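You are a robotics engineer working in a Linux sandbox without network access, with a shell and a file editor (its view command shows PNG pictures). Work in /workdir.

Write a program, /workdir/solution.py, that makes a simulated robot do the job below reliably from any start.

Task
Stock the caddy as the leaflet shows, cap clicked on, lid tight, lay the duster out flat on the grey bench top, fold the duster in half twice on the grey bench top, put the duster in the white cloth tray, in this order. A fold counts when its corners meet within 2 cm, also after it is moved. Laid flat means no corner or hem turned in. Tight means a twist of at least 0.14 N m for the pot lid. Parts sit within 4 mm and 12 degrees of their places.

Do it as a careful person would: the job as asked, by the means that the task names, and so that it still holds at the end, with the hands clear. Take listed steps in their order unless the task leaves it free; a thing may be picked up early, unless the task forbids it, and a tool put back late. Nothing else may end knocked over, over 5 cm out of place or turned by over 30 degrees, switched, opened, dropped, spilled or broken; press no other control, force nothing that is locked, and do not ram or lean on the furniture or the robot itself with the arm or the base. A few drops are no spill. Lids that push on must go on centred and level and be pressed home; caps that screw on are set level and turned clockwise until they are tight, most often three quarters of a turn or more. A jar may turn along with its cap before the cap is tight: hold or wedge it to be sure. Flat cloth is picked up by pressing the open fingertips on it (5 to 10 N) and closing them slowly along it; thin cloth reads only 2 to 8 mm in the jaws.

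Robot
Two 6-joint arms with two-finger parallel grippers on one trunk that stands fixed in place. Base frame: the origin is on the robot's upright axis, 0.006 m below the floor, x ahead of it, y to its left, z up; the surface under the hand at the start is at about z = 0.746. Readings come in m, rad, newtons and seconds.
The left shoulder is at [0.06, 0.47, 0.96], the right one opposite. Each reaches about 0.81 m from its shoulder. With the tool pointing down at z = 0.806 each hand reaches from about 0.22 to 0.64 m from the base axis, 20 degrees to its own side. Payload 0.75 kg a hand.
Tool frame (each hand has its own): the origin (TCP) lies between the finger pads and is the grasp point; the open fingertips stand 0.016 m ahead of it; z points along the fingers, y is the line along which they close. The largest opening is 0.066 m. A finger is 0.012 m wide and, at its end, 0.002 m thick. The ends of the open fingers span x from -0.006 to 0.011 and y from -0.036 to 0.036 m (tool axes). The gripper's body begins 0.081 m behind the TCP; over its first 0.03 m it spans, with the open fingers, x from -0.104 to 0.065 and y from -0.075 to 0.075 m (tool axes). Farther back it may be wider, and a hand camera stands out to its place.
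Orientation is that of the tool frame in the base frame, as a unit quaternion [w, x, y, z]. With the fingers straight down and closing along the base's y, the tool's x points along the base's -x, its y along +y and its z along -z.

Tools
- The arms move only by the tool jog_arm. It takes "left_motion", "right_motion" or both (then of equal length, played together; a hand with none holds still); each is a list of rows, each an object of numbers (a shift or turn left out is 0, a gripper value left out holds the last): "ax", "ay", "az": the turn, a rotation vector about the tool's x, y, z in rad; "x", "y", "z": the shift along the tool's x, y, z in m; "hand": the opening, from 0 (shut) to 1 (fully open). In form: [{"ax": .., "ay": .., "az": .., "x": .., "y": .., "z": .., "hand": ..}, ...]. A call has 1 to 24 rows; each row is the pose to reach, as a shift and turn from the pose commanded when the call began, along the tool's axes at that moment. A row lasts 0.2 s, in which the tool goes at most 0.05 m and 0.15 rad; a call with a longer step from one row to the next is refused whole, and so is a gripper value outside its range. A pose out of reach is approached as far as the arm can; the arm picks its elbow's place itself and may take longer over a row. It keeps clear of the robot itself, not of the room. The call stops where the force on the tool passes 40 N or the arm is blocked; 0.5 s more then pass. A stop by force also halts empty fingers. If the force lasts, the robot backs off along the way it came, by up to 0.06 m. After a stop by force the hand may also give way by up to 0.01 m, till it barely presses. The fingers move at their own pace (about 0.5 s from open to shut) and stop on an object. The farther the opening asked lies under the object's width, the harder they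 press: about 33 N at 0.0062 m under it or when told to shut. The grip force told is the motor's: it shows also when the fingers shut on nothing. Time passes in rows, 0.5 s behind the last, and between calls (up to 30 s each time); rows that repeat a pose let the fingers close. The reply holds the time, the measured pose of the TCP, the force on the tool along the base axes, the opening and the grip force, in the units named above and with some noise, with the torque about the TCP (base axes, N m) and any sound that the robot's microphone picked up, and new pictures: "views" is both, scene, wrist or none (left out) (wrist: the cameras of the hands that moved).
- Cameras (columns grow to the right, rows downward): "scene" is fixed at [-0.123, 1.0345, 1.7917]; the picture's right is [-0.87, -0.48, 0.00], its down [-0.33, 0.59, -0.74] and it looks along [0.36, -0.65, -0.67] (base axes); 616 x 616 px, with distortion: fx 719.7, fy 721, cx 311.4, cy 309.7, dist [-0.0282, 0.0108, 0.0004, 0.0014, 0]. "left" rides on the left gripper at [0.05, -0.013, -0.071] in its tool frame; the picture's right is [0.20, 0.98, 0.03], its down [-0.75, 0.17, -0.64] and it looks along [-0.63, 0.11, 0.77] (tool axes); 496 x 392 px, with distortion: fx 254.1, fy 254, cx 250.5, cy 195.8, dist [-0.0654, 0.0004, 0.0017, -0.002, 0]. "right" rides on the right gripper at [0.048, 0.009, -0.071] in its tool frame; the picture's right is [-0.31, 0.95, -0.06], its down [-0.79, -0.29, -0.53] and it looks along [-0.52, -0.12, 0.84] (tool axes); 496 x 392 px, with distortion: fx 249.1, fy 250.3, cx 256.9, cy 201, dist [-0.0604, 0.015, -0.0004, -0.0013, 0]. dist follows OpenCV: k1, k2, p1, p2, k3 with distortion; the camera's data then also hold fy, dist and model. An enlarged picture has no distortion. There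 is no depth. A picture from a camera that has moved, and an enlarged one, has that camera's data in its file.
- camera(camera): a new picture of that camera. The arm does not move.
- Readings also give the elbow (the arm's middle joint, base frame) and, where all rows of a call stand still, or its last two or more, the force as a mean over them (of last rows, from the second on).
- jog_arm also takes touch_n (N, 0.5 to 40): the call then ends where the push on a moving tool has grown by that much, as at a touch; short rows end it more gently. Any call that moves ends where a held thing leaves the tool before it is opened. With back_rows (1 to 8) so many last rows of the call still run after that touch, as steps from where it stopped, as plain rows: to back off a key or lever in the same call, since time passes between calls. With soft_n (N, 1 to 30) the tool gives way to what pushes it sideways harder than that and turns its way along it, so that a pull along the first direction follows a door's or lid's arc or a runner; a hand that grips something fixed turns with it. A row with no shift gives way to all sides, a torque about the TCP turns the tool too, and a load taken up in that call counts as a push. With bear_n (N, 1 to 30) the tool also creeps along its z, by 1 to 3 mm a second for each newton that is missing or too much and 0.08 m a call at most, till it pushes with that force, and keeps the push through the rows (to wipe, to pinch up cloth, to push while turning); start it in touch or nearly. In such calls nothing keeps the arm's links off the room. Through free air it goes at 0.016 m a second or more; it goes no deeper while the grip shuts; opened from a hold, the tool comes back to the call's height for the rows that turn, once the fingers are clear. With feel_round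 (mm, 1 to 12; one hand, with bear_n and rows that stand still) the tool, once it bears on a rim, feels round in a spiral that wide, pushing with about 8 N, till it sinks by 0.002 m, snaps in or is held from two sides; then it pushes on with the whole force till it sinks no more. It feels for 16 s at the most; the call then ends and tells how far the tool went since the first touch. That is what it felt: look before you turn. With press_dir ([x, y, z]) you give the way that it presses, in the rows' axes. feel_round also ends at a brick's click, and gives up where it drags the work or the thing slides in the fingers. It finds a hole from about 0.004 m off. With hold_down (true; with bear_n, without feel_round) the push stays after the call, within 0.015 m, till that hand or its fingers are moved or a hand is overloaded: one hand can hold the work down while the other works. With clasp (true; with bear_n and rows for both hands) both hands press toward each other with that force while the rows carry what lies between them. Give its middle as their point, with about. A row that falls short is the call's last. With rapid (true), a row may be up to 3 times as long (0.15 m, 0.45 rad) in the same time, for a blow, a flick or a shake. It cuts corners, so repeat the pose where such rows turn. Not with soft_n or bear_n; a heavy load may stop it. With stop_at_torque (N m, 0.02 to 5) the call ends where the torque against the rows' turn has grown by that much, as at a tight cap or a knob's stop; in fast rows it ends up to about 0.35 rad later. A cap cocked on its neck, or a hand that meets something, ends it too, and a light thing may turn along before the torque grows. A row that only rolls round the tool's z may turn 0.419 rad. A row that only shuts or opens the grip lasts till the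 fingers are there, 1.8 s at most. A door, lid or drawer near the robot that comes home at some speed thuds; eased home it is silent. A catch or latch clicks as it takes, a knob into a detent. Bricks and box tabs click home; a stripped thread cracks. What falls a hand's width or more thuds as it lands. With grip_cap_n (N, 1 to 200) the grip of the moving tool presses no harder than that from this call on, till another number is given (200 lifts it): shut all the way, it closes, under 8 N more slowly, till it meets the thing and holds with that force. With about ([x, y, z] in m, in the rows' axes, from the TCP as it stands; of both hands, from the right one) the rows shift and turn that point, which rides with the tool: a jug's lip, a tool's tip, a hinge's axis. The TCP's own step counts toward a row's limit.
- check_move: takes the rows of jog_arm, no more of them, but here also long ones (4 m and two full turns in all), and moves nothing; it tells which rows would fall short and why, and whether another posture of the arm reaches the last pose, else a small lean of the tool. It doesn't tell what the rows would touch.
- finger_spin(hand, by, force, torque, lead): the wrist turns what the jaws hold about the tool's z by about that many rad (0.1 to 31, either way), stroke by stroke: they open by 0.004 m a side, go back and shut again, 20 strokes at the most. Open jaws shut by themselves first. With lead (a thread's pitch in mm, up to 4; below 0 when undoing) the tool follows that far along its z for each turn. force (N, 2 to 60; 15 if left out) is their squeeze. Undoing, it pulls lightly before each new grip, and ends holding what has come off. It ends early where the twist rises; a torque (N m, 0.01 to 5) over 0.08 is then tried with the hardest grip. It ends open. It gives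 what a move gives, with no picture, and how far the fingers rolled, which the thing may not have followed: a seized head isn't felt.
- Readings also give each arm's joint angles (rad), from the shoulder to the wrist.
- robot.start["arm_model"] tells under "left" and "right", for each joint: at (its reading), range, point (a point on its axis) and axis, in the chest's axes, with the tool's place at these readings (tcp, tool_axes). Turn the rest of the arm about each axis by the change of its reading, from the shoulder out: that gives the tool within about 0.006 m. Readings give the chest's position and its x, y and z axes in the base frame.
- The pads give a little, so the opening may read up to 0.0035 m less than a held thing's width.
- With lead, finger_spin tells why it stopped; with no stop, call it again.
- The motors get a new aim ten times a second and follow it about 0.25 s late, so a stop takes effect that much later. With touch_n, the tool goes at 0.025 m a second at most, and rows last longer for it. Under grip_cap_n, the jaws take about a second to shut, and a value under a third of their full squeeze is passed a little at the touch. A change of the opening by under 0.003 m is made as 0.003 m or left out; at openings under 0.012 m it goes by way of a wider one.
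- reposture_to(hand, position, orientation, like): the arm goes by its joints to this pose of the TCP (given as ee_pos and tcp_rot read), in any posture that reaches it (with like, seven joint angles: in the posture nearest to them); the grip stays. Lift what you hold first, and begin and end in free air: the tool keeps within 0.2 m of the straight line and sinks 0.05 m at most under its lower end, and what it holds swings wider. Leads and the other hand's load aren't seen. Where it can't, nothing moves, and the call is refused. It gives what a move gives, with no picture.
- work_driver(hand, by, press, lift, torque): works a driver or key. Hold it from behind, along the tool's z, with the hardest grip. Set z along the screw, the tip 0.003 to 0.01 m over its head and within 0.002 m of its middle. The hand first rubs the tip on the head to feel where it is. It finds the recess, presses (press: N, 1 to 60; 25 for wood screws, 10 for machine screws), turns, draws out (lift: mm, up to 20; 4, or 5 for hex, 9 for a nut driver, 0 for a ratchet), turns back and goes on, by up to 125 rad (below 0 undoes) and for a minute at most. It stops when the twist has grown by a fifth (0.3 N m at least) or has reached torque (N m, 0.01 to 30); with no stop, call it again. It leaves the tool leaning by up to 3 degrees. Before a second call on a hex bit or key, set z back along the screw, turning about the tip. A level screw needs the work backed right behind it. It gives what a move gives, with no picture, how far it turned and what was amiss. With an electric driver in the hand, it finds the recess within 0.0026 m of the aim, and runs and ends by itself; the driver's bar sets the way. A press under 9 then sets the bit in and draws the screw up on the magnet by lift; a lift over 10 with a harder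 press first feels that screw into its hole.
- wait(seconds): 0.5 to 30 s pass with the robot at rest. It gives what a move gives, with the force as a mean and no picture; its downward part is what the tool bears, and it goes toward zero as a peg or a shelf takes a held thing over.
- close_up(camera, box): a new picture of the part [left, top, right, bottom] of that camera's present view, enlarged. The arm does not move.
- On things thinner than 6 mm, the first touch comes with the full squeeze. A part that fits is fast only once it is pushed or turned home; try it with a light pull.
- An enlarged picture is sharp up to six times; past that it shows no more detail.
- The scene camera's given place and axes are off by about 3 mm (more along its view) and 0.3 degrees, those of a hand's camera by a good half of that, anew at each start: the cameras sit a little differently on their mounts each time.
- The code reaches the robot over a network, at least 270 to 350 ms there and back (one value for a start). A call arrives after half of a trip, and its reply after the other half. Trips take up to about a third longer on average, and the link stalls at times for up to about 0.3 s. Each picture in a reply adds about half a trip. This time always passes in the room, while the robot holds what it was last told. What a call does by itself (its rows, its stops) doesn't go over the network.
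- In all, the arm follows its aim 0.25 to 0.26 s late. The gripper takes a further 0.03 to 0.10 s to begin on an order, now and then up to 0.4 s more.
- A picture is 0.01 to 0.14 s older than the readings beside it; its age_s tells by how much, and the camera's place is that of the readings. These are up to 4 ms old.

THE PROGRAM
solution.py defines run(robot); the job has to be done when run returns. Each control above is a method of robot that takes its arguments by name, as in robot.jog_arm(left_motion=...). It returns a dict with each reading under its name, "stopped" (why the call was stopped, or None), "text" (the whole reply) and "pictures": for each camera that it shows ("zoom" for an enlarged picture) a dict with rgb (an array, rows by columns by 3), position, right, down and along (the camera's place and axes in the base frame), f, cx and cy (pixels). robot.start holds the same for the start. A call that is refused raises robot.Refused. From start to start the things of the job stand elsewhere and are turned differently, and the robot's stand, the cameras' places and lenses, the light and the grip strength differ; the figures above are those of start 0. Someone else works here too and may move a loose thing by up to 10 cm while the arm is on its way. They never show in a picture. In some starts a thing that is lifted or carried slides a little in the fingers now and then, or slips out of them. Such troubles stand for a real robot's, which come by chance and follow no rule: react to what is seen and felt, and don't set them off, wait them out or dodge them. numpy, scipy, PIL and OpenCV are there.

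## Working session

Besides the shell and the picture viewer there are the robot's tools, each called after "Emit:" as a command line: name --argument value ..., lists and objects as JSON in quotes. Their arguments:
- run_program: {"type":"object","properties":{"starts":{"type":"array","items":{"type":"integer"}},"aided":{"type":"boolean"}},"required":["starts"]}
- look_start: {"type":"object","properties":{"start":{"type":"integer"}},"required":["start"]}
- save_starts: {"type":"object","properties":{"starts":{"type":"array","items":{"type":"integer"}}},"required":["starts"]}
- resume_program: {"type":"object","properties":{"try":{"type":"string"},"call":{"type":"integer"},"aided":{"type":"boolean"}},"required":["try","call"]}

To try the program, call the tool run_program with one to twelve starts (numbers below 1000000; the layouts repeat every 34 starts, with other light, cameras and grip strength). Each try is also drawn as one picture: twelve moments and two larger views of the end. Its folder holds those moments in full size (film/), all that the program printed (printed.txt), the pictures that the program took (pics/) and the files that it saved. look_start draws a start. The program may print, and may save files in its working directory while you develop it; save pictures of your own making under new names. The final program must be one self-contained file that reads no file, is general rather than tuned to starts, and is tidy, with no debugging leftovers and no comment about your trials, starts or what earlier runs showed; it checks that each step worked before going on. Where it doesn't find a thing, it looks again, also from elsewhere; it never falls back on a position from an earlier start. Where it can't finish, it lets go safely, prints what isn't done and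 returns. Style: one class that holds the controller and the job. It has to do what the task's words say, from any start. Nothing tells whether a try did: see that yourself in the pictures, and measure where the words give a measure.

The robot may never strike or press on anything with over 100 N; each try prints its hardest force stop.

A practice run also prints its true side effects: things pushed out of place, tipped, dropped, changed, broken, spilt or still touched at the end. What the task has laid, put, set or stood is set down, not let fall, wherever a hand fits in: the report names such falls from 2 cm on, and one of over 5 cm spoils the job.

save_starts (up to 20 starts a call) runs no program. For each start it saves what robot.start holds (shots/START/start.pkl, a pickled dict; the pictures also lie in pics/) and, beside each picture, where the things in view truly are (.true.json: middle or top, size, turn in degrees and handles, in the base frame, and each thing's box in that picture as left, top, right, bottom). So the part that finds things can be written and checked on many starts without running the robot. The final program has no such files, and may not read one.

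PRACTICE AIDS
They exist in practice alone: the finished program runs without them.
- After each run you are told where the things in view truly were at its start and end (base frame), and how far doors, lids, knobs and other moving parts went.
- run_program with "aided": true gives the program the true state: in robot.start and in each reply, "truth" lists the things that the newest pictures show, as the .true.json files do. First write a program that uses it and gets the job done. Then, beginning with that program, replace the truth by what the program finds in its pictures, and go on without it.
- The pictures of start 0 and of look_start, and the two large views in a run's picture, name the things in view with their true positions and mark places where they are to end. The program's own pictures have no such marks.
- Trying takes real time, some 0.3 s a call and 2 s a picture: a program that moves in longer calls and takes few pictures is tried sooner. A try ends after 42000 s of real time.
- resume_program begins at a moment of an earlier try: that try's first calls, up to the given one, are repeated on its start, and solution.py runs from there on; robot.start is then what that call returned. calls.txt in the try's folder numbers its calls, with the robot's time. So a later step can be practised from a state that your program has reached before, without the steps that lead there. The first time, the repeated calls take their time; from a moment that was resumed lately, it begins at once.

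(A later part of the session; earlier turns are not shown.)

Emit:
run_program --starts '[1,7]' --aided true

```text
start 1: the program ran to its end; ended at 238 s after 152 calls; force stops 0; side effects: none; picture: runs/005_start1/film.png
truly, at the start (base frame, m): care caddy middle [0.513, 0.212, 0.761], turned -91.0 degrees; spray can middle [0.39, 0.393, 0.797], turned -151.0 degrees; grease pot middle [0.378, 0.129, 0.772], turned 153.0 degrees; oil bottle middle [0.536, 0.396, 0.796], turned 115.0 degrees; wire brush middle [0.392, -0.287, 0.765], turned -106.0 degrees; brass rod middle [0.349, -0.27, 0.764], turned 78.0 degrees; polishing stone middle [0.304, -0.289, 0.76], turned 76.0 degrees; can cap middle [0.353, -0.014, 0.76], turned 99.0 degrees; pot lid middle [0.381, -0.121, 0.753], turned 28.0 degrees; duster middle [0.554, -0.073, 0.764], its own corners [[0.469, -0.009, 0.747], [0.477, -0.124, 0.765], [0.623, -0.083, 0.747], [0.597, 0.039, 0.747]], 29% lying open; tool rest middle [0.35, -0.245, 0.752], turned -104.0 degrees; cloth tray middle [0.532, -0.421, 0.759], turned -106.0 degrees
truly, at the end (base frame, m): care caddy middle [0.513, 0.212, 0.761], turned -91.0 degrees; spray can middle [0.39, 0.393, 0.797], turned -151.0 degrees; grease pot middle [0.378, 0.129, 0.772], turned 153.0 degrees; oil bottle middle [0.536, 0.396, 0.796], turned 115.0 degrees; wire brush middle [0.392, -0.287, 0.765], turned -106.0 degrees; brass rod middle [0.349, -0.27, 0.764], turned 78.0 degrees; polishing stone middle [0.304, -0.289, 0.76], turned 76.0 degrees; can cap middle [0.353, -0.014, 0.76], turned 99.0 degrees; pot lid middle [0.381, -0.121, 0.753], turned 28.0 degrees; duster middle [0.554, -0.073, 0.764], its own corners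 [[0.469, -0.009, 0.747], [0.477, -0.124, 0.765], [0.623, -0.083, 0.747], [0.597, 0.039, 0.747]], 29% lying open; white cloth tray top [0.532, -0.421, 0.75], turned -106.0 degrees; tool rest middle [0.35, -0.245, 0.752], turned -104.0 degrees
0 1
[[-0.9 -1.9 -1.9 -2.  -1.4 -0.7 -1.7 -2.  -1.5]
 [ 1.   0.4  0.3  0.2 -0.1  0.1  0.   0.4 -0.3]
 [-2.  -2.  -2.7 -2.7 -1.2  0.8 -0.1  0.3  0.2]
 [ 1.1  3.3  4.5  4.8  5.   5.1  6.   5.4  4.6]]
0 -1
[[ 0.   0.   0.5  1.6  2.1  1.5  1.4  1.6  1.7]
 [ 0.   0.  -0.1 -0.2 -0.4 -0.3 -0.2 -0.4 -0.1]
 [ 0.   0.   0.7  1.4  1.5  0.6 -0.3 -0.1 -0.1]
 [ 3.3 -1.3 -1.5 -3.7 -4.4 -4.1 -4.2 -4.3 -4.1]]
1 1
[[ 0.   0.2  0.4  0.5 -0.1  0.5  0.3  0.1  0.1]
 [ 0.9  1.9  1.7  0.7  1.5  2.3  0.8  1.6  1.8]
 [ 0.2  0.   0.   0.  -0.1  0.1  0.   0.   0.1]
 [ 0.3  0.   0.2  0.2 -0.1 -0.8 -0.6 -1.  -0.2]]
1 -1
[[ 0.   0.  -0.1 -0.1 -0.6 -0.2 -0.2 -0.1 -0.2]
 [ 0.1  0.  -2.1 -1.6 -2.1 -1.3 -1.5 -1.2 -1.3]
 [ 0.   0.   0.  -0.1 -0.1  0.2 -0.2  0.1 -0.1]
 [-0.2  0.3  0.   1.4 -0.6  1.3  0.9  0.6  0.4]]
2 1
[[ 0.   0.2  0.8  1.3  0.4  0.5 -0.1  0.3 -1. ]
 [-0.7  0.1 -0.4 -0.1 -0.1 -0.1 -0.1  0.   0.4]
 [ 0.1 -1.6 -1.  -0.7 -0.5 -1.1 -1.4 -1.8 -2.3]
 [-0.2  1.   1.1  1.7  2.3  2.1  1.9  1.3  2. ]]
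2 -1
[[-0.1 -0.2 -1.2 -0.4 -1.1 -0.2 -0.1  1.2 -0.6]
 [ 0.   0.   0.1  0.1  0.2  0.   0.  -0.2  0.3]
 [-0.1  0.   0.3  0.   0.1  0.5  0.7  2.3  0.3]
 [ 1.8 -0.4 -1.2 -0.8 -1.8 -1.7 -2.2 -3.  -1.6]]

start 7: the program ran to its end; ended at 206 s after 152 calls; force stops 0; side effects: none; picture: runs/005_start7/film.png
truly, at the start (base frame, m): care caddy middle [0.524, 0.152, 0.746], turned -134.0 degrees; spray can middle [0.293, 0.064, 0.781], turned -52.0 degrees; grease pot middle [0.481, 0.358, 0.757], turned 159.0 degrees; oil bottle middle [0.299, -0.055, 0.781], turned -91.0 degrees; wire brush middle [0.409, -0.434, 0.75], turned 73.0 degrees; brass rod middle [0.354, -0.463, 0.749], turned 40.0 degrees; polishing stone middle [0.309, -0.467, 0.737], turned 35.0 degrees; can cap middle [0.35, 0.148, 0.744], turned 16.0 degrees; pot lid middle [0.397, -0.056, 0.737], turned -134.0 degrees; duster middle [0.565, -0.128, 0.747], its own corners [[0.438, -0.089, 0.732], [0.487, -0.194, 0.732], [0.644, -0.129, 0.732], [0.592, 0.0, 0.732]], 31% lying open; grey bench top top [0.61, -0.132, 0.731], turned -90.0 degrees; white cloth tray top [0.637, -0.463, 0.735], turned -91.0 degrees; tool rest middle [0.403, -0.42, 0.737], turned -69.0 degrees
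truly, at the end (base frame, m): care caddy middle [0.524, 0.152, 0.746], turned -134.0 degrees; spray can middle [0.293, 0.064, 0.781], turned -52.0 degrees; grease pot middle [0.481, 0.358, 0.757], turned 159.0 degrees; oil bottle middle [0.299, -0.055, 0.781], turned -91.0 degrees; wire brush middle [0.409, -0.434, 0.75], turned 73.0 degrees; brass rod middle [0.354, -0.463, 0.749], turned 40.0 degrees; polishing stone middle [0.309, -0.467, 0.737], turned 35.0 degrees; can cap middle [0.35, 0.148, 0.744], turned 16.0 degrees; pot lid middle [0.397, -0.056, 0.737], turned -134.0 degrees; duster middle [0.565, -0.128, 0.747], its own corners [[0.438, -0.089, 0.732], [0.487, -0.194, 0.732], [0.644, -0.129, 0.732], [0.592, 0.0, 0.732]], 31% lying open; grey bench top top [0.61, -0.132, 0.731], turned -90.0 degrees; white cloth tray top [0.637, -0.463, 0.735], turned -91.0 degrees
0 1
[[-1.7 -1.1 -1.3 -1.4 -1.2 -1.9 -1.8 -1.9 -0.9]
 [ 0.3  0.2  0.2  0.4  0.1  0.3 -0.4  0.3  0.3]
 [ 0.2  0.1  1.4 -0.6  0.6 -0.8  0.6  1.  -0.2]
 [ 5.6  6.9  5.1  5.2  5.4  6.   4.7  5.8  6.3]]
0 -1
[[-0.2 -0.1  0.   2.4  0.6  2.6  1.4  1.8  1.4]
 [-0.1  0.   0.  -0.3 -0.2 -0.6 -0.1 -0.6  0. ]
 [ 0.  -0.1  0.   1.8  1.1  0.2  0.6  0.3 -0.6]
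 [ 4.2 -0.4 -2.1 -3.6 -4.5 -4.4 -3.8 -5.3 -4.5]]
1 1
[[ 0.6  0.1  0.3  0.2  0.2  0.3  0.3  0.1  0.4]
 [ 0.9  0.5  2.9  0.8  2.2  0.9  1.9  0.5  2.1]
 [ 0.3 -0.2 -0.1  0.2  0.   0.   0.   0.   0.1]
 [ 0.7 -0.5  0.  -0.7 -0.4  0.  -0.2  0.   0. ]]
1 -1
[[ 0.1  0.  -0.3 -0.3 -0.2 -0.3 -0.1 -0.3 -0.2]
 [ 0.3  0.  -1.8 -2.2 -1.2 -1.6 -0.5 -1.6 -1.4]
 [-0.1  0.1  0.   0.1 -0.2  0.1  0.  -0.1  0.1]
 [-0.2  0.8  0.6  0.5  0.9 -0.3  0.8  0.5  1.5]]
2 1
[[-0.1  0.3  1.1  0.8  0.7  0.6 -0.4 -0.4  0.3]
 [-0.4  0.  -0.3 -0.4 -0.2 -0.2  0.   0.1 -0.8]
 [-0.1 -0.4 -1.3 -0.6 -0.5 -1.7 -1.5 -1.3 -1.6]
 [ 0.  -0.2  1.1  0.   2.8  2.4  1.5  1.8  1.3]]
2 -1
[[ 0.  -0.5 -0.8 -1.1 -1.1  0.2 -0.2 -0.3  0.2]
 [ 0.   0.1  0.2  0.3  0.  -0.1  0.2  0.  -0.1]
 [ 0.   0.   0.1 -0.1  0.2  0.9  0.7  0.1  1.2]
 [ 1.3  0.2  0.4 -1.9 -1.6 -1.7 -2.  -2.8 -2.7]]
```

```bash
cd /workdir; ls -la --time-style=full-iso runs/00[56]*/ | grep -E "solution|log|film.png"
```

```text
-rw-r--r-- 1 agent agent  1015938 1970-01-01 00:00:00.000000000 +0000 film.png
-rw-r--r-- 1 agent agent 30604540 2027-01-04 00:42:31.785272216 +0000 log.pkl
-rw-r--r-- 1 agent agent     1788 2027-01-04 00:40:04.617984456 +0000 solution.py
-rw-r--r-- 1 agent agent   999924 1970-01-01 00:00:00.000000000 +0000 film.png
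-rw-r--r-- 1 agent agent 30602361 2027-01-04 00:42:16.189271558 +0000 log.pkl
-rw-r--r-- 1 agent agent     1788 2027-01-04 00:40:04.014601084 +0000 solution.py
```

```bash
cd /workdir; cat >> dev/base.py <<'E'
def jac(h,q):
    T=fk(h,q);J=[]
    for e in np.eye(6):
        D=fk(h,q+e*1e-6);J.append(np.r_[(D-T)[:3,3],logr(D[:3,:3]@T[:3,:3].T)]/1e-6)
    return np.array(J).T
E
cat > tmp/plot.py <<'E'
import numpy as np,cv2
COL=[(200,0,0),(0,0,220),(0,150,0),(0,150,200),(150,0,150),(0,0,0)]
def plot(series,title='',size=(420,300),line=False):
    W,H=size;im=np.full((H,W,3),255,np.uint8);X=np.concatenate([s[0] for s in series]);Y=np.concatenate([s[1] for s in series])
    x0,x1,y0,y1=X.min(),X.max()+1e-9,Y.min(),Y.max()+1e-9
    f=lambda x,y:(int(40+(x-x0)/(x1-x0)*(W-50)),int(H-20-(y-y0)/(y1-y0)*(H-40)))
    for t in np.linspace(0,1,5):
        x=x0+t*(x1-x0);y=y0+t*(y1-y0);cv2.line(im,f(x,y0),f(x,y1),(220,)*3);cv2.line(im,f(x0,y),f(x1,y),(220,)*3)
        cv2.putText(im,'%.3g'%x,(f(x,y0)[0]-20,H-5),0,.35,(0,0,0));cv2.putText(im,'%.3g'%y,(0,f(x0,y)[1]),0,.35,(0,0,0))
    for s,c in zip(series,COL*5):
        pts=[f(x,y) for x,y in zip(*s)]
        for p in pts: cv2.circle(im,p,2,c,-1)
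        if line: cv2.polylines(im,[np.array(pts)],False,c)
    cv2.putText(im,title,(50,12),0,.45,(0,0,0));return im
E
cat > tmp/lag.py <<'E'
import sys; sys.path[:0]=['/workdir/dev','/workdir/tmp']
from vis0 import *
from plot import plot; from mont import mont
from scipy.optimize import least_squares
ser=[[] for j in range(6)];s2=[[] for j in range(6)]
for run,h in (('004_start4','left'),('005_start1','left'),('005_start7','left'),('005_start1','right'),('005_start7','right')):
    log=pickle.load(open(f'runs/{run}/log.pkl','rb'))
    r=log[0][2];C0=pose(DOWN,r[h+'_ee_pos']);D=np.eye(4);Ds=[];Q=[];TA=[]
    for n,k,r,_ in log[1:]:
        if h+'_motion' not in k: continue
        D=D@rowT(k[h+'_motion'][-1]);Ds.append(D);q=np.array(r[h+'_joint angles'])[JI];Q.append(q);TA.append(jac(h,q).T@np.r_[r[h+'_wrist_force'],r[h+'_moment']])
    Q=np.array(Q);TA=np.array(TA)
    lag=lambda x:Q-np.array([ik(h,C0@pose(rv(x[:3]),x[3:6])@D) for D in Ds])
    s=least_squares(lambda x:(lag(x)-TA*x[6:12]-x[12:]).ravel()*1e3,np.zeros(18),loss='soft_l1')
    print(run,h,'C0',s.x[:6]*1e3,'compl',s.x[6:12]*1e3,'off',s.x[12:]*1e3,'res',s.fun.reshape(-1,6).std(0))
    L=lag(s.x)
    for j in range(6):
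        ser[j].append((TA[:,j],L[:,j]*1e3));s2[j].append((np.array([np.hypot(*(fk(h,q)@[0,0,-.12,1])[:2]-[.06,-.47*SIDE[h]]) if j<2 else np.sin(q[1]+q[2]+q[4]) for q in Q]),L[:,j]*1e3))
mont([plot(s,f'j{j} lag v torque') for j,s in enumerate(ser)]+[plot(s,f'j{j} lag v reach/pitch') for j,s in enumerate(s2)],'tmp/a.png',3)
E
python3 tmp/lag.py
```

```text
004_start4 left C0 [ 3.16 13.03 -1.46 -1.28  0.6  -4.03] compl [  0.12 -20.53   6.58   7.48  -5.12 132.69] off [ 2.89  7.97  2.36 -2.16  1.6  -0.5 ] res [ 3.63 12.    4.25  4.16  4.88  5.53]
005_start1 left C0 [ 7.08  3.66 -1.66 -2.24  2.01 -9.53] compl [ 0.83  2.65  5.3   0.52 -3.36 41.9 ] off [ 7.29  9.36  4.09 -1.63  1.62 -1.61] res [2.52 8.68 5.38 3.88 4.57 3.89]
005_start7 left C0 [ 4.49  1.16  3.52  0.01  0.53 -9.26] compl [ 1.76  0.39  5.08  1.79 -3.58 37.92] off [-0.22  7.15  6.86  0.63  0.59 -1.6 ] res [2.41 8.7  4.15 3.11 3.47 2.97]
005_start1 right C0 [11.3   6.51 -3.54 -1.37 -0.07 -2.1 ] compl [-0.82  6.01  6.1   0.83 -0.04  2.88] off [ 2.09  3.17  4.4  -1.61  1.67  1.26] res [ 2.63 12.01  6.5   5.99  4.33  7.62]
005_start7 right C0 [ 9.99  4.42  0.88  0.13 -0.19 -1.44] compl [-0.35 -0.55  4.33 -3.94 -3.76 -5.69] off [-0.22  4.01 -2.99  0.71  5.63 -3.31] res [ 2.78 12.88  6.91  2.65  5.97  3.36]
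```

View /workdir/tmp/a.png

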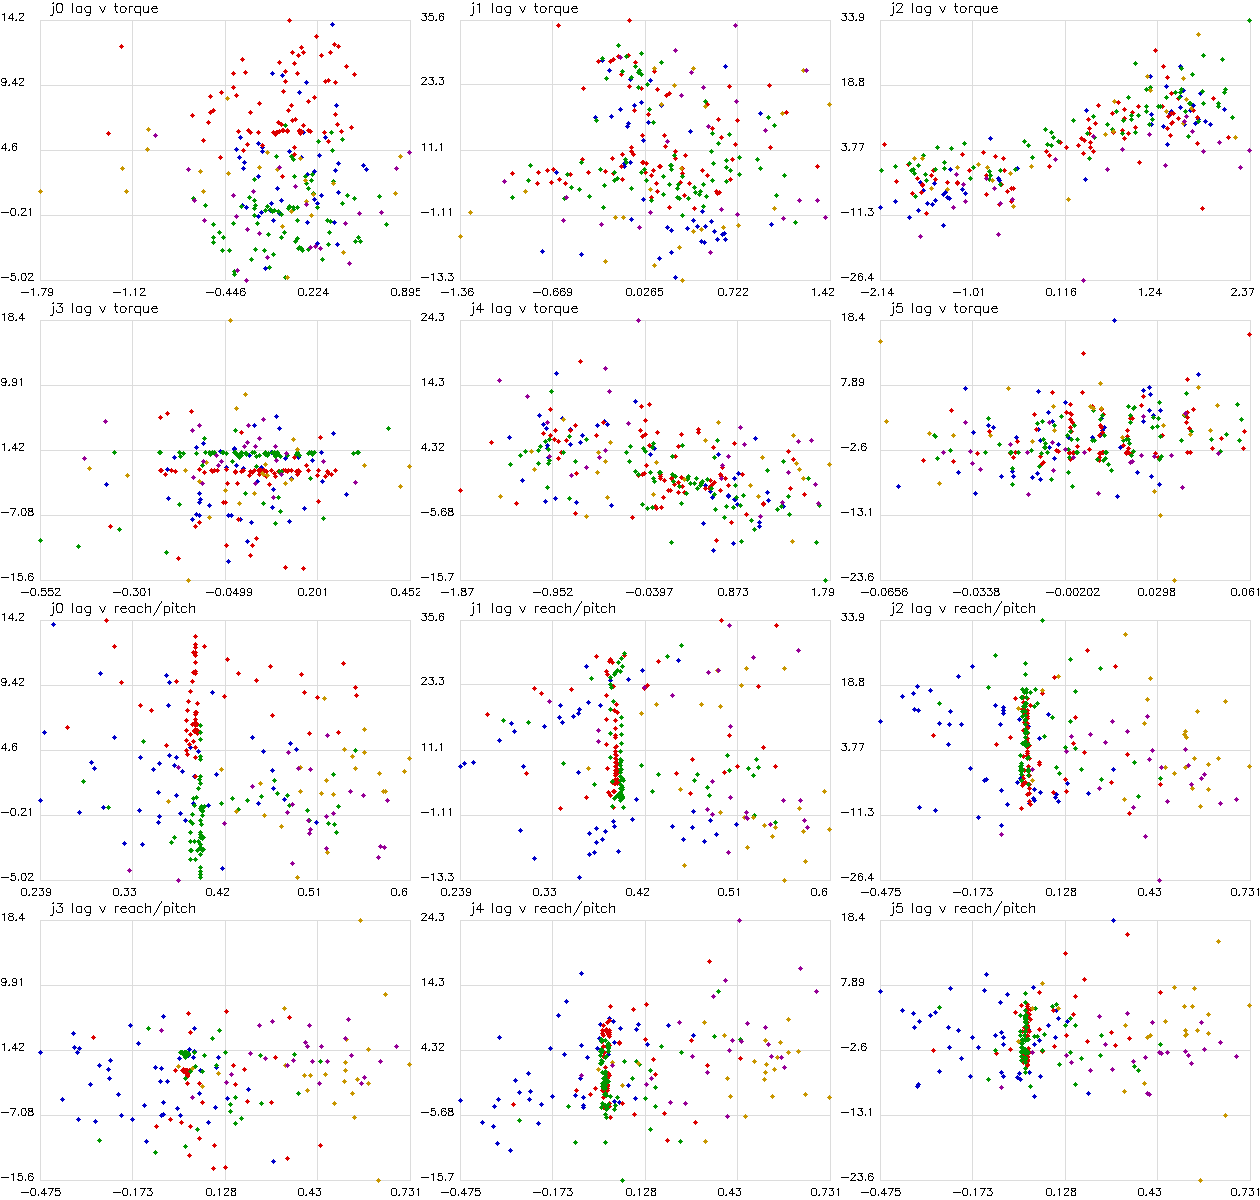

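```bash
cd /workdir; cat > tmp/pnp2.py <<'E'
import sys; sys.path[:0]=['/workdir/dev','/workdir/tmp']
from vis0 import *
from pnp import HO,P,Q,TG,M
from mont import mont
def fit(p,T):
    im=p['rgb'].astype(np.float32);f=cv2.GaussianBlur(im[...,2]-im[...,0],(0,0),.9);g=cv2.GaussianBlur(im,(0,0),.8);Hh,Ww=f.shape
    m=cv2.resize(np.clip(f/np.percentile(f,97),0,1),None,fx=.25,fy=.25,interpolation=cv2.INTER_AREA)
    best=None;c=np.array([0,0,.03]);v=unit(c-T[:3,3])
    for roll in np.radians([-8,-5,-2.5,0,2.5,5,8]):
      for sc in (-.02,0,.02):
        T1=pose(rv(v*roll)@T[:3,:3],T[:3,3]+v*sc)
        t=np.zeros_like(m);cv2.fillConvexPoly(t,(project(p,M,T1)/4).astype(np.int32),1)
        for x,y,r in HO:
            a=np.linspace(0,6.28,20);cv2.fillConvexPoly(t,(project(p,np.c_[x+r*np.cos(a),y+r*np.sin(a),0*a+.03],T1)/4).astype(np.int32),-1)
        s=cv2.matchTemplate(np.pad(m-.5,40),t,cv2.TM_CCORR);_,vv,_,l=cv2.minMaxLoc(s)
        if best is None or vv>best[0]: best=(vv,T1,4*(np.array(l)-40))
    _,T,sh=best;u=project(p,[0,0,.03],T);d=rays(p,[u+sh,u],T);T=pose(rv(np.cross(unit(d[0]),unit(d[1])))@T[:3,:3],T[:3,3])
    for r in (14,10,7,5,3,3):
        u=project(p,P,T);tg=project(p,P+TG*1e-4,T)-u;N=np.c_[tg[:,1],-tg[:,0]];N/=np.linalg.norm(N,axis=1)[:,None];N*=np.sign(((project(p,P+Q*1e-4,T)-u)*N).sum(1))[:,None]
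        t=np.arange(-r,r+.01,.25);uv=u[:,None]+t[None,:,None]*N[:,None];pr=samp(f,uv);d=pr[:,4:]-pr[:,:-4];t=t[2:-2];good=d.max(1)>4
        if r<4: pr=samp(g,uv);d=np.linalg.norm(pr[:,4:]-pr[:,:-4],axis=2)
        w=np.clip(d-0.6*d.max(1,keepdims=True),1e-9,None)*(abs(t-t[d.argmax(1)][:,None])<2.5);E=u+N*((w*t).sum(1)/w.sum(1))[:,None]
        ok=good&(u>4).all(1)&(u<[Ww-5,Hh-5]).all(1)
        if ok.sum()<30: return T,9,0,p['rgb'],np.eye(6)
        for it in range(4):
            res=lambda x:((project(p,P,T@pose(rv(x[:3]),x[3:6]))-E)*N).sum(1)[ok]+np.where(np.arange(len(P))<200,x[6],x[7])[ok]
            x0=np.zeros(8)
            if it: x0[6:]=bias
            r0=res(x0);J=np.array([(res(x0+e*1e-6)-r0)/1e-6 for e in np.eye(8)]).T;W=1/(1+(r0/(r/8))**2)
            Hs=J.T@(J*W[:,None]);x=x0-np.linalg.solve(Hs+np.eye(8)*1,J.T@(W*r0));T=T@pose(rv(x[:3]),x[3:6]);bias=x[6:]
    o=p['rgb'][...,::-1].copy()
    for q in project(p,P,T)[ok]: cv2.circle(o,tuple(np.round(q).astype(int)),1,(0,255,255),-1)
    return T,np.median(abs(r0)),(abs(r0)<.7).sum()/len(P),o,np.linalg.inv(np.linalg.inv(Hs+np.eye(8))[:6,:6])
for run in sys.argv[1:]:
    log=pickle.load(open(run+'/log.pkl','rb'))
    c=[t for t in log[0][2]['truth'] if t['name']=='care caddy'][0];W=pose(rv(UP*np.radians(c['yaw'])),c['centre'][:2]+[c['foot_top_z'][0]])
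    out=[];ims=[];last=dict(log[0][2]);prev={}
    for n,k,r,_ in log:
        for h in SIDE:
            if h+'_motion' in k: prev[h]=np.array(last[h+'_joint angles'])[JI]
        last.update(r)
        if n!='close_up': continue
        p=r['pictures']['zoom'];h=k['camera'];r=last
        T0=orth(campose(p));T,e,fr,o,Hs=fit(p,np.linalg.inv(W)@T0);T=W@T
        tool=pose(quat(r[h+'_tcp_rot']),r[h+'_ee_pos']);q=np.array(r[h+'_joint angles'])[JI]
        A=fk(h,prev[h]);B=fk(h,q);D=np.linalg.inv(B)@A;s=np.clip((q-ik(h,B@pose(rv(logr(D[:3,:3])*.1),D[:3,3]*.1)))/.005,-1,1)
        out.append(dict(h=h,q=q,T0=T0,T=T,e=e,fr=fr,tool=tool,H=Hs,s=s,c=np.array(c['centre'])));ims.append(o)
    pickle.dump(out,open(run+'/pnp.pkl','wb'))
    print(np.round([o['e'] for o in out],2));print(np.round([o['fr'] for o in out],2))
mont(ims[::4],'tmp/a.png',4,330)
E
python3 tmp/pnp2.py runs/005_start1 runs/005_start7
cat > tmp/kin.py <<'E'
import sys; sys.path.insert(0,'/workdir/dev')
from vis0 import *
from scipy.optimize import least_squares
def grav(h,q):
    def U(q):
        T=fk(h,q);e=L1*np.cos(q[1]+OF);return 9.81*(.8*e/2+.8*(e+L2/2*np.cos(q[1]+q[2]))+.9*(T@[0,0,-.11,1])[2])
    return -np.array([(U(q+e*1e-5)-U(q))/1e-5 for e in np.eye(6)])
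SZ=dict(off=6,sag=6,back=6,gs=6,sin=6,cos=6,w=6,cam=6)
SG=dict(off=.05,sag=.01,back=.01,gs=.01,sin=.03,cos=.03,w=np.array([1e-4,1e-4,.005,5e-4,5e-4,5e-4]),cam=np.array([.003]*3+[.002]*3))
def run(out,keys):
    h=out[0]['h'];G=[grav(h,o['q']) for o in out];qm=np.mean([o['q'] for o in out],0)
    LL=[np.linalg.cholesky(np.linalg.inv(np.linalg.inv(o['H'])*.25+np.diag([5e-4]*3+[2e-4]*3)**2)).T for o in out]
    def model(x,i):
        o=out[i];q=o['q']
        dq=x['off']+x['sag']*G[i]+x['back']*o['s']+x['gs']*np.tanh(G[i]/.1)+x['sin']*np.sin(q-qm)+x['cos']*(np.cos(q-qm)-1)
        return pose(rv(x['w'][:3]),x['w'][3:]+o['c']-rv(x['w'][:3])@o['c'])@fk(h,q+dq)@np.linalg.inv(fk(h,q))@o['T0']@pose(rv(x['cam'][:3]),x['cam'][3:])
    def un(v):
        x={k:np.zeros(n) for k,n in SZ.items()};j=0
        for k in keys: x[k]=v[j:j+SZ[k]]*SG[k];j+=SZ[k]
        return x
    def err(x):
        E=[np.linalg.inv(o['T'])@model(x,i) for i,o in enumerate(out)];return np.array([np.r_[logr(e[:3,:3]),e[:3,3]] for e in E])
    f=lambda v:np.r_[np.concatenate([l@e for l,e in zip(LL,err(un(v)))]),v]
    s=least_squares(f,np.zeros(sum(SZ[k] for k in keys)),max_nfev=6);x=un(s.x);e=err(x)
    print(h,len(out),keys,'cost',round(s.cost),'rot',np.degrees(e[:,:3].std(0)),'mm',e[:,3:].std(0)*1000)
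    print('    ',*[f"{k} {np.degrees(x[k]) if k not in('w','cam') else x[k]*[57,57,57,1e3,1e3,1e3]}" for k in keys])
for r in sys.argv[1:]:
  out=pickle.load(open(r+'/pnp.pkl','rb'))
  for h in SIDE:
    for ex in ([],['sag','back'],['sag','back','gs'],['sag','gs','back','sin','cos']): run([o for o in out if o['h']==h and o['fr']>.6],['w','cam','off']+ex)
E
python3 tmp/kin.py runs/005_start1 runs/005_start7
```

```text
[0.05 0.08 0.06 0.06 0.07 0.09 0.06 0.05 0.05 0.07 0.07 0.06 0.07 0.05 0.05 0.06 0.07 0.1  0.07 0.06 0.04 0.06 0.07 0.06 0.07 0.06 0.05 0.06 0.07 0.07 0.07 0.06 0.07 0.06 0.07 0.05 0.08 0.08 0.07
 0.06 0.07 0.07 0.06 0.07 0.07 0.06 0.07 0.08]
[1.   0.96 0.99 0.94 1.   0.95 1.   1.   1.   0.93 1.   1.   1.   1.   1.   1.   1.   0.96 0.9  0.96 1.   0.99 0.96 0.99 0.99 1.   1.   1.   0.92 1.   1.   1.   0.99 1.   0.98 1.   0.98 0.95 0.99
 0.99 0.83 0.99 1.   0.97 0.99 0.99 0.98 0.99]
[0.07 0.06 0.07 0.05 0.06 0.05 0.05 0.07 0.06 0.05 0.07 0.06 0.05 0.07 0.06 0.05 0.07 0.05 0.08 0.05 0.05 0.08 0.06 0.06 0.09 0.1  0.07 0.08 0.09 0.09 0.07 0.09 0.08 0.08 0.08 0.07 0.1  0.07 0.1
 0.1  0.1  0.11 0.09 0.09 0.08 0.06 0.06 0.09]
[1.   0.98 0.99 1.   0.84 1.   1.   1.   0.99 1.   0.99 1.   1.   1.   1.   0.99 0.96 1.   0.95 1.   1.   0.91 1.   1.   0.99 1.   1.   1.   0.98 1.   1.   1.   1.   0.99 1.   0.99 0.98 1.   0.98
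 0.98 1.   0.99 0.99 1.   1.   1.   1.   0.99]
left 24 ['w', 'cam', 'off'] cost 69 rot [0.09 0.09 0.08] mm [0.62 0.58 0.3 ]
     w [ 0.   -0.01  0.49 -0.88  0.3   0.42] cam [-0.04 -0.05 -0.   -0.43  0.88  1.8 ] off [ 0.05  0.2  -0.15 -0.03 -0.11 -2.98]
left 24 ['w', 'cam', 'off', 'sag', 'back'] cost 47 rot [0.08 0.06 0.05] mm [0.44 0.51 0.31]
     w [ 0.01 -0.01  0.46 -1.05  0.41 -0.58] cam [-0.01 -0.04  0.01 -0.49  1.32  1.41] off [ 0.05  0.24  0.04 -0.03 -0.08 -2.94] sag [ 0.   -0.01 -0.06 -0.19 -0.09  0.  ] back [ 0.01  0.01 -0.01  0.01  0.    0.  ]
left 24 ['w', 'cam', 'off', 'sag', 'back', 'gs'] cost 47 rot [0.08 0.06 0.05] mm [0.44 0.51 0.31]
     w [ 0.01 -0.01  0.46 -1.06  0.41 -0.57] cam [-0.02 -0.04  0.01 -0.49  1.32  1.42] off [ 0.05  0.24  0.03 -0.03 -0.08 -2.94] sag [ 0.   -0.01 -0.06 -0.17 -0.12  0.  ] back [ 0.01  0.01 -0.01  0.01  0.    0.  ] gs [-0.    0.01  0.   -0.01  0.    0.  ]
left 24 ['w', 'cam', 'off', 'sag', 'gs', 'back', 'sin', 'cos'] cost 41 rot [0.08 0.06 0.05] mm [0.41 0.52 0.3 ]
     w [ 0.01 -0.01  0.43 -0.93  0.36 -0.69] cam [ 0.01 -0.03  0.01 -0.58  1.22  1.75] off [ 0.06  0.78 -0.06 -0.02 -0.05 -2.9 ] sag [-0.   -0.11 -0.02 -0.16 -0.19  0.  ] gs [ 0.    0.03 -0.   -0.02  0.01 -0.  ] back [-0.    0.01 -0.   -0.    0.01 -0.  ] sin [ 0.11  0.57 -0.02 -0.   -0.07  0.01] cos [-0.03  0.11  0.03  0.08 -0.14  0.  ]
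right 24 ['w', 'cam', 'off'] cost 26 rot [0.03 0.04 0.05] mm [0.32 0.21 0.16]
     w [-0.    0.    0.12  0.02 -0.01 -0.03] cam [ 0.01  0.01  0.   -0.34  0.41  1.64] off [ 0.85  0.11 -0.01 -2.3  -0.18  1.09]
right 24 ['w', 'cam', 'off', 'sag', 'back'] cost 13 rot [0.02 0.02 0.02] mm [0.18 0.13 0.17]
     w [-0.    0.    0.11  0.06  0.05  0.56] cam [-0.02  0.    0.01 -0.39 -0.02  1.86] off [ 0.86  0.08  0.02 -2.31 -0.2   1.07] sag [-0.    0.    0.    0.15  0.07  0.  ] back [-0. -0.  0.  0. -0. -0.]
right 24 ['w', 'cam', 'off', 'sag', 'back', 'gs'] cost 13 rot [0.02 0.02 0.02] mm [0.18 0.13 0.16]
     w [-0.    0.    0.11  0.05  0.04  0.56] cam [-0.02  0.    0.01 -0.39 -0.02  1.87] off [ 0.86  0.08  0.02 -2.31 -0.2   1.07] sag [-0.    0.    0.    0.15  0.03  0.  ] back [-0.   -0.    0.01  0.    0.   -0.  ] gs [-0.    0.    0.   -0.    0.01  0.  ]
right 24 ['w', 'cam', 'off', 'sag', 'gs', 'back', 'sin', 'cos'] cost 11 rot [0.02 0.01 0.01] mm [0.16 0.13 0.15]
     w [-0.    0.    0.1   0.06  0.06  0.57] cam [-0.01  0.    0.01 -0.38  0.18  1.54] off [ 0.84 -0.43  0.01 -2.29 -0.24  1.05] sag [-0.    0.07 -0.    0.15  0.03 -0.  ] gs [ 0.   -0.02  0.   -0.03  0.02 -0.  ] back [-0.   -0.    0.    0.   -0.   -0.01] sin [-0.06 -0.37  0.   -0.03 -0.    0.01] cos [-0.04 -0.16 -0.09  0.03 -0.17 -0.04]
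left 24 ['w', 'cam', 'off'] cost 108 rot [0.05 0.05 0.03] mm [0.38 0.41 0.25]
     w [ 0.01 -0.   -0.69  4.69 -3.03 -0.02] cam [-0.04  0.03  0.05 -1.86 -1.08  0.98] off [ 0.14  0.22 -0.32 -1.42  2.27 -2.35]
left 24 ['w', 'cam', 'off', 'sag', 'back'] cost 89 rot [0.07 0.07 0.04] mm [0.48 0.48 0.29]
     w [ 0.01 -0.   -0.73  3.72 -2.34  0.92] cam [-0.05  0.03  0.05 -1.89 -1.54  1.56] off [ 0.14  0.69 -0.33 -1.41  2.29 -2.31] sag [ 0.   -0.04 -0.06 -0.04  0.11  0.  ] back [-0.01 -0.01 -0.   -0.01  0.   -0.01]
left 24 ['w', 'cam', 'off', 'sag', 'back', 'gs'] cost 89 rot [0.07 0.06 0.04] mm [0.48 0.48 0.28]
     w [ 0.01 -0.   -0.73  3.72 -2.34  0.92] cam [-0.04  0.03  0.06 -1.89 -1.54  1.56] off [ 0.14  0.67 -0.31 -1.42  2.29 -2.31] sag [ 0.   -0.04 -0.07 -0.05  0.12 -0.  ] back [-0.01 -0.01 -0.   -0.01  0.   -0.01] gs [ 0.    0.03 -0.01  0.   -0.    0.  ]
left 24 ['w', 'cam', 'off', 'sag', 'gs', 'back', 'sin', 'cos'] cost 78 rot [0.07 0.07 0.05] mm [0.49 0.48 0.25]
     w [ 0.01  0.   -0.75  3.31 -2.04  1.27] cam [-0.05  0.04  0.06 -1.94 -1.57  1.7 ] off [ 0.15  1.36 -0.98 -1.42  2.28 -2.26] sag [ 0.   -0.13  0.09  0.25 -0.2  -0.  ] gs [ 0.    0.05 -0.04  0.    0.05 -0.  ] back [-0.01 -0.02 -0.03 -0.01 -0.01 -0.01] sin [-0.04  0.56  0.14  0.24  0.05 -0.  ] cos [ 0.14  0.36 -0.07 -0.02 -0.    0.08]
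right 24 ['w', 'cam', 'off'] cost 33 rot [0.04 0.04 0.04] mm [0.33 0.35 0.2 ]
     w [ 0.   -0.   -0.65 -1.16 -1.29  0.11] cam [-0.08 -0.08 -0.07 -1.71 -0.28 -2.62] off [-0.37  0.08 -0.25  1.37 -0.54 -4.  ]
right 24 ['w', 'cam', 'off', 'sag', 'back'] cost 30 rot [0.04 0.03 0.03] mm [0.3  0.31 0.2 ]
     w [ 0.   -0.   -0.65 -1.21 -1.34 -0.13] cam [-0.08 -0.07 -0.07 -1.75 -0.08 -2.75] off [-0.36  0.13 -0.22  1.38 -0.52 -4.  ] sag [-0.   -0.   -0.02 -0.08 -0.08 -0.  ] back [ 0.   -0.   -0.01 -0.01 -0.01 -0.01]
right 24 ['w', 'cam', 'off', 'sag', 'back', 'gs'] cost 29 rot [0.04 0.03 0.03] mm [0.3  0.31 0.2 ]
     w [ 0.   -0.   -0.65 -1.2  -1.33 -0.14] cam [-0.08 -0.07 -0.07 -1.74 -0.08 -2.76] off [-0.36  0.12 -0.23  1.38 -0.52 -4.  ] sag [-0.   -0.   -0.01 -0.05 -0.1  -0.  ] back [ 0.   -0.   -0.01 -0.01 -0.01 -0.01] gs [-0.    0.   -0.01 -0.01  0.01  0.  ]
right 24 ['w', 'cam', 'off', 'sag', 'gs', 'back', 'sin', 'cos'] cost 24 rot [0.04 0.03 0.04] mm [0.29 0.3  0.21]
     w [ 0.   -0.   -0.66 -1.08 -1.16 -0.38] cam [-0.09 -0.07 -0.07 -1.74 -0.17 -2.71] off [-0.36  0.04 -0.09  1.37 -0.5  -4.02] sag [-0.    0.   -0.04 -0.02 -0.1   0.  ] gs [ 0.  0. -0. -0.  0.  0.] back [-0.    0.   -0.   -0.   -0.01  0.  ] sin [ 0.03 -0.05 -0.03  0.01  0.   -0.03] cos [ 0.08 -0.25  0.12 -0.02 -0.13 -0.03]
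```

View /workdir/tmp/a.png

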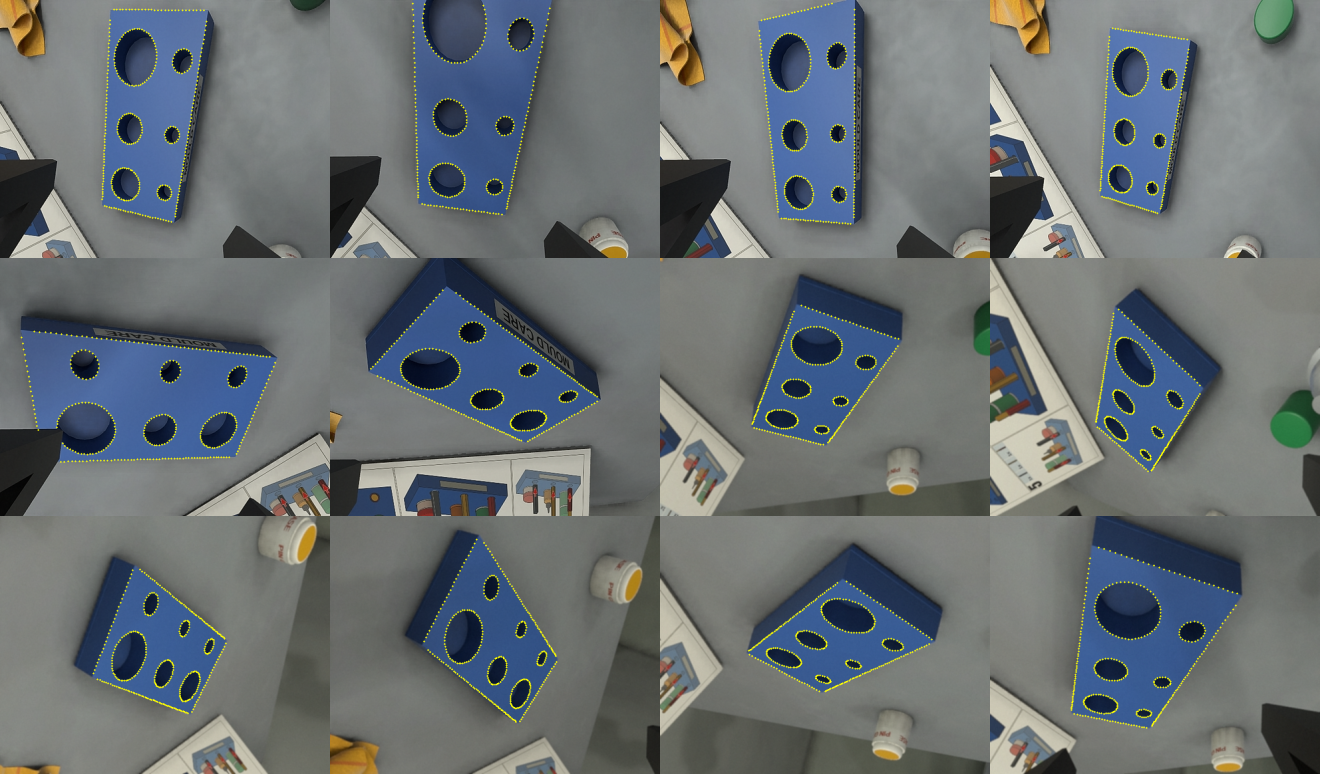

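```bash
cd /workdir; python3 - <<'E'
s=open('tmp/kin.py').read()
s=s.replace("w=6,cam=6)","w=6,cam=6,len=3,base=3,tilt=2)").replace("SG=dict(","SG=dict(len=.005,base=.005,tilt=.01,")
s=s.replace("@fk(h,q+dq)@","@fk2(h,q+dq,x)@")
s=s.replace("SZ=dict(","""def fk2(h,q,x):
    T=fk(h,q);A=rz(SIDE[h]*q[0]);T[:3,3]+=x['len'][0]*(A@ry(q[1]+OF))[:,2]+x['len'][1]*(A@ry(q[1]+q[2]))[:,2]+x['len'][2]*A[:,1]+x['base'];S=np.array([.06,-.47*SIDE[h],.96]);R=rv([*x['tilt'],0]);return pose(R,S-R@S)@T
SZ=dict(""")
s=s.replace("np.degrees(x[k]) if k not in('w','cam')","x[k]*1e3 if k in('len','base') else np.degrees(x[k]) if k not in('w','cam')")
s=s.replace("([],['sag','back'],['sag','back','gs'],['sag','gs','back','sin','cos'])","(['len'],['base'],['len','base','tilt'],['len','base','sag'])")
open('tmp/kin.py','w').write(s)
E
python3 tmp/kin.py runs/005_start1 runs/005_start7
```

```text
left 24 ['w', 'cam', 'off', 'len'] cost 64 rot [0.08 0.09 0.07] mm [0.58 0.56 0.29]
     w [ 0.   -0.01  0.47 -0.64  0.18  0.28] cam [-0.04 -0.06 -0.02 -0.35  1.04  1.63] off [ 0.    0.21 -0.17 -0.05 -0.1  -3.  ] len [-0.16 -0.19 -0.53]
left 24 ['w', 'cam', 'off', 'base'] cost 65 rot [0.09 0.09 0.08] mm [0.61 0.58 0.3 ]
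     w [ 0.   -0.01  0.11 -0.03 -0.03  0.01] cam [-0.04 -0.05  0.   -0.47  0.82  1.92] off [-0.34  0.21 -0.15 -0.03 -0.12 -2.99] base [-2.69 -2.66  0.56]
left 24 ['w', 'cam', 'off', 'len', 'base', 'tilt'] cost 15 rot [0.03 0.04 0.02] mm [0.18 0.23 0.2 ]
     w [ 0.   -0.    0.09 -0.03 -0.02 -0.  ] cam [ 0.04 -0.05 -0.01 -0.36  1.26  2.05] off [-0.21  0.43 -0.19  0.01 -0.14 -2.81] len [-0.11  0.1   0.04] base [-2.8  -1.76 -0.04] tilt [ 0.03 -0.31]
left 24 ['w', 'cam', 'off', 'len', 'base', 'sag'] cost 42 rot [0.07 0.05 0.05] mm [0.35 0.51 0.3 ]
     w [ 0.   -0.    0.1  -0.03 -0.02 -0.01] cam [-0.   -0.04 -0.   -0.46  1.37  1.46] off [-0.34  0.25 -0.08 -0.05 -0.08 -2.98] len [-0.02  0.08 -0.5 ] base [-2.82 -2.24 -0.66] sag [ 0.   -0.01 -0.04 -0.24 -0.1   0.  ]
right 24 ['w', 'cam', 'off', 'len'] cost 26 rot [0.03 0.04 0.05] mm [0.33 0.21 0.19]
     w [-0.    0.    0.13  0.1   0.1  -0.05] cam [ 0.01  0.01  0.01 -0.36  0.46  1.58] off [ 0.84  0.11 -0.01 -2.31 -0.18  1.09] len [-0.11  0.02  0.16]
right 24 ['w', 'cam', 'off', 'base'] cost 26 rot [0.03 0.04 0.05] mm [0.33 0.21 0.16]
     w [-0.    0.    0.05  0.01 -0.01 -0.  ] cam [ 0.01  0.01  0.   -0.34  0.42  1.64] off [ 0.92  0.11 -0.01 -2.3  -0.18  1.09] base [ 0.82 -0.54 -0.05]
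right 24 ['w', 'cam', 'off', 'len', 'base', 'tilt'] cost 11 rot [0.02 0.01 0.01] mm [0.15 0.13 0.15]
     w [-0.    0.    0.05  0.01  0.    0.  ] cam [-0.03  0.    0.01 -0.34  0.3   1.31] off [ 0.91 -0.09  0.02 -2.31 -0.16  1.06] len [-0.18 -0.07 -0.  ] base [1.05 0.07 0.4 ] tilt [-0.16  0.11]
right 24 ['w', 'cam', 'off', 'len', 'base', 'sag'] cost 13 rot [0.02 0.02 0.02] mm [0.18 0.13 0.17]
     w [-0.    0.    0.05  0.01 -0.    0.01] cam [-0.02  0.01  0.01 -0.37  0.08  1.66] off [ 0.91  0.1   0.01 -2.31 -0.2   1.08] len [-0.2  -0.08  0.07] base [ 0.97 -0.12  0.63] sag [-0.   -0.    0.01  0.15  0.08  0.  ]
left 24 ['w', 'cam', 'off', 'len'] cost 67 rot [0.04 0.04 0.03] mm [0.34 0.37 0.34]
     w [ 0.   -0.   -0.72  2.46 -1.45  0.87] cam [-0.03  0.01  0.03 -1.59 -2.43  2.91] off [ 0.1   0.1  -0.21 -1.45  2.3  -2.35] len [ 1.4   2.32 -0.66]
left 24 ['w', 'cam', 'off', 'base'] cost 36 rot [0.05 0.04 0.02] mm [0.33 0.36 0.21]
     w [ 0.01 -0.   -0.17  0.08  0.01 -0.01] cam [-0.05  0.01  0.03 -1.69 -0.82  0.46] off [ 0.65  0.16 -0.25 -1.42  2.3  -2.36] base [ 8.1   0.64 -0.62]
left 24 ['w', 'cam', 'off', 'len', 'base', 'tilt'] cost 20 rot [0.05 0.04 0.03] mm [0.31 0.28 0.17]
     w [ 0.    0.   -0.19  0.08  0.01 -0.  ] cam [-0.02 -0.03  0.   -1.44 -0.8   0.78] off [ 0.73  0.15 -0.26 -1.39  2.31 -2.24] len [-0.11  0.25 -0.02] base [ 8.15  1.15 -0.18] tilt [ 0.14 -0.06]
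left 24 ['w', 'cam', 'off', 'len', 'base', 'sag'] cost 29 rot [0.04 0.04 0.02] mm [0.3  0.34 0.19]
     w [ 0.   -0.   -0.18  0.08  0.01  0.  ] cam [-0.05  0.01  0.03 -1.63 -1.2   0.92] off [ 0.64  0.22 -0.42 -1.44  2.3  -2.36] len [-0.08  0.38 -0.6 ] base [7.96 1.16 0.27] sag [-0.   -0.    0.04  0.05 -0.    0.  ]
right 24 ['w', 'cam', 'off', 'len'] cost 27 rot [0.04 0.03 0.04] mm [0.3  0.32 0.24]
     w [ 0.   -0.   -0.64 -0.55 -0.48 -0.05] cam [-0.08 -0.07 -0.07 -1.72  0.15 -3.08] off [-0.38  0.1  -0.27  1.37 -0.55 -4.  ] len [-0.52 -0.56  0.24]
right 24 ['w', 'cam', 'off', 'base'] cost 23 rot [0.04 0.03 0.04] mm [0.28 0.32 0.2 ]
     w [ 0.   -0.   -0.25 -0.06  0.01  0.01] cam [-0.07 -0.07 -0.07 -1.75 -0.54 -2.08] off [-0.76  0.13 -0.29  1.37 -0.56 -4.  ] base [-5.87  1.44  0.59]
right 24 ['w', 'cam', 'off', 'len', 'base', 'tilt'] cost 19 rot [0.04 0.03 0.04] mm [0.26 0.28 0.19]
     w [-0.   -0.   -0.26 -0.06  0.01  0.  ] cam [-0.05 -0.07 -0.07 -1.79 -0.34 -2.09] off [-0.78  0.24 -0.3   1.37 -0.57 -4.02] len [-0.08  0.    0.22] base [-5.91  1.43  0.31] tilt [ 0.1  -0.07]
right 24 ['w', 'cam', 'off', 'len', 'base', 'sag'] cost 19 rot [0.04 0.03 0.04] mm [0.25 0.27 0.18]
     w [ 0.   -0.   -0.26 -0.06  0.01  0.01] cam [-0.07 -0.07 -0.07 -1.81 -0.55 -1.94] off [-0.78  0.27 -0.31  1.37 -0.54 -4.01] len [0.28 0.   0.14] base [-6.25  0.99  0.52] sag [-0.   -0.01 -0.02 -0.06 -0.06  0.  ]
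```

```bash
cd /workdir; cat > tmp/col.py <<'E'
import sys; sys.path[:0]=['/workdir/dev','/workdir/tmp']
from vis0 import *
from mont import mont
S={};crops={}
for i in range(34):
  for c in ('scene','left','right'):
    p=load(f'shots/{i}/pics/000_{c}.png');t={x['name']:x for x in json.load(open(f'shots/{i}/pics/000_{c}.true.json'))['things']}
    im=cv2.GaussianBlur(p['rgb'].astype(np.float32),(0,0),.7)
    d=np.array(t['duster']['centre']);G=np.stack(np.meshgrid(np.linspace(-.2,.2,40),np.linspace(-.3,.3,60),[-.017]),-1).reshape(-1,3)+d
    s=samp(im,project(p,G)[None])[0];v=s.mean(1);s=s[(v>.6*np.percentile(v,75))&(np.ptp(s,axis=1)<.3*v)];g=np.median(s,0)
    n=im/g;hsv=cv2.cvtColor(n,cv2.COLOR_RGB2HSV)
    S.setdefault('bench',[]).append([g[0]/g[1],g[2]/g[1],g[1]])
    for k,x in t.items():
        if 'box' not in x: continue
        l,tp,r,b=x['box'];h=hsv[tp:b,l:r].reshape(-1,3)
        if k=='tool rest' and c=='right': crops[i]=np.clip(n[max(tp-45,0):b+20,max(l-20,0):r+20,::-1]*150,0,255).astype(np.uint8)
        nom={'care caddy':212,'spray can':145,'can cap':140,'pot lid':0,'oil bottle':28,'duster':45,'grease pot':40,'wire brush':352,'tool rest':30,'brass rod':45}.get(k)
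        if k=='cloth tray': S.setdefault(k,[]).append(np.median(h[h[:,2]>=np.percentile(h[:,2],70)],0))
        if nom is None: continue
        h[:,0]=(h[:,0]-nom+180)%360-180+nom;m=(abs(h[:,0]-nom)<(22 if k in('wire brush','oil bottle','duster') else 35))&(h[:,1]>.3)&(h[:,2]>.3)
        if m.mean()>.18: S.setdefault(k,[]).append(np.median(h[m],0))
for k,v in S.items(): print(f'{k:12s}',len(v),*np.percentile(v,[0,5,50,95,100],axis=0).T)
mont(list(crops.values())[:20],'tmp/a.png',5,280)
E
python3 tmp/col.py
```

```text
Traceback (most recent call last):
  File "/workdir/tmp/col.py", line 18, in <module>
    if k=='cloth tray': S.setdefault(k,[]).append(np.median(h[h[:,2]>=np.percentile(h[:,2],70)],0))
                                                                      ~~~~~~~~~~~~~^^^^^^^^^^^
    return _quantile_unchecked(
        a, q, axis, out, overwrite_input, method, keepdims, weights)
    return _ureduce(a,
                    func=_quantile_ureduce_func,
    ...<5 lines>...
                    overwrite_input=overwrite_input,
                    method=method)
    r = func(a, **kwargs)
    result = _quantile(arr,
                       quantiles=q,
    ...<2 lines>...
                       out=out,
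                       weights=wgt)
    slices_having_nans = np.isnan(arr[-1, ...])
                                  ~~~^^^^^^^^^
IndexError: index -1 is out of bounds for axis 0 with size 0
```

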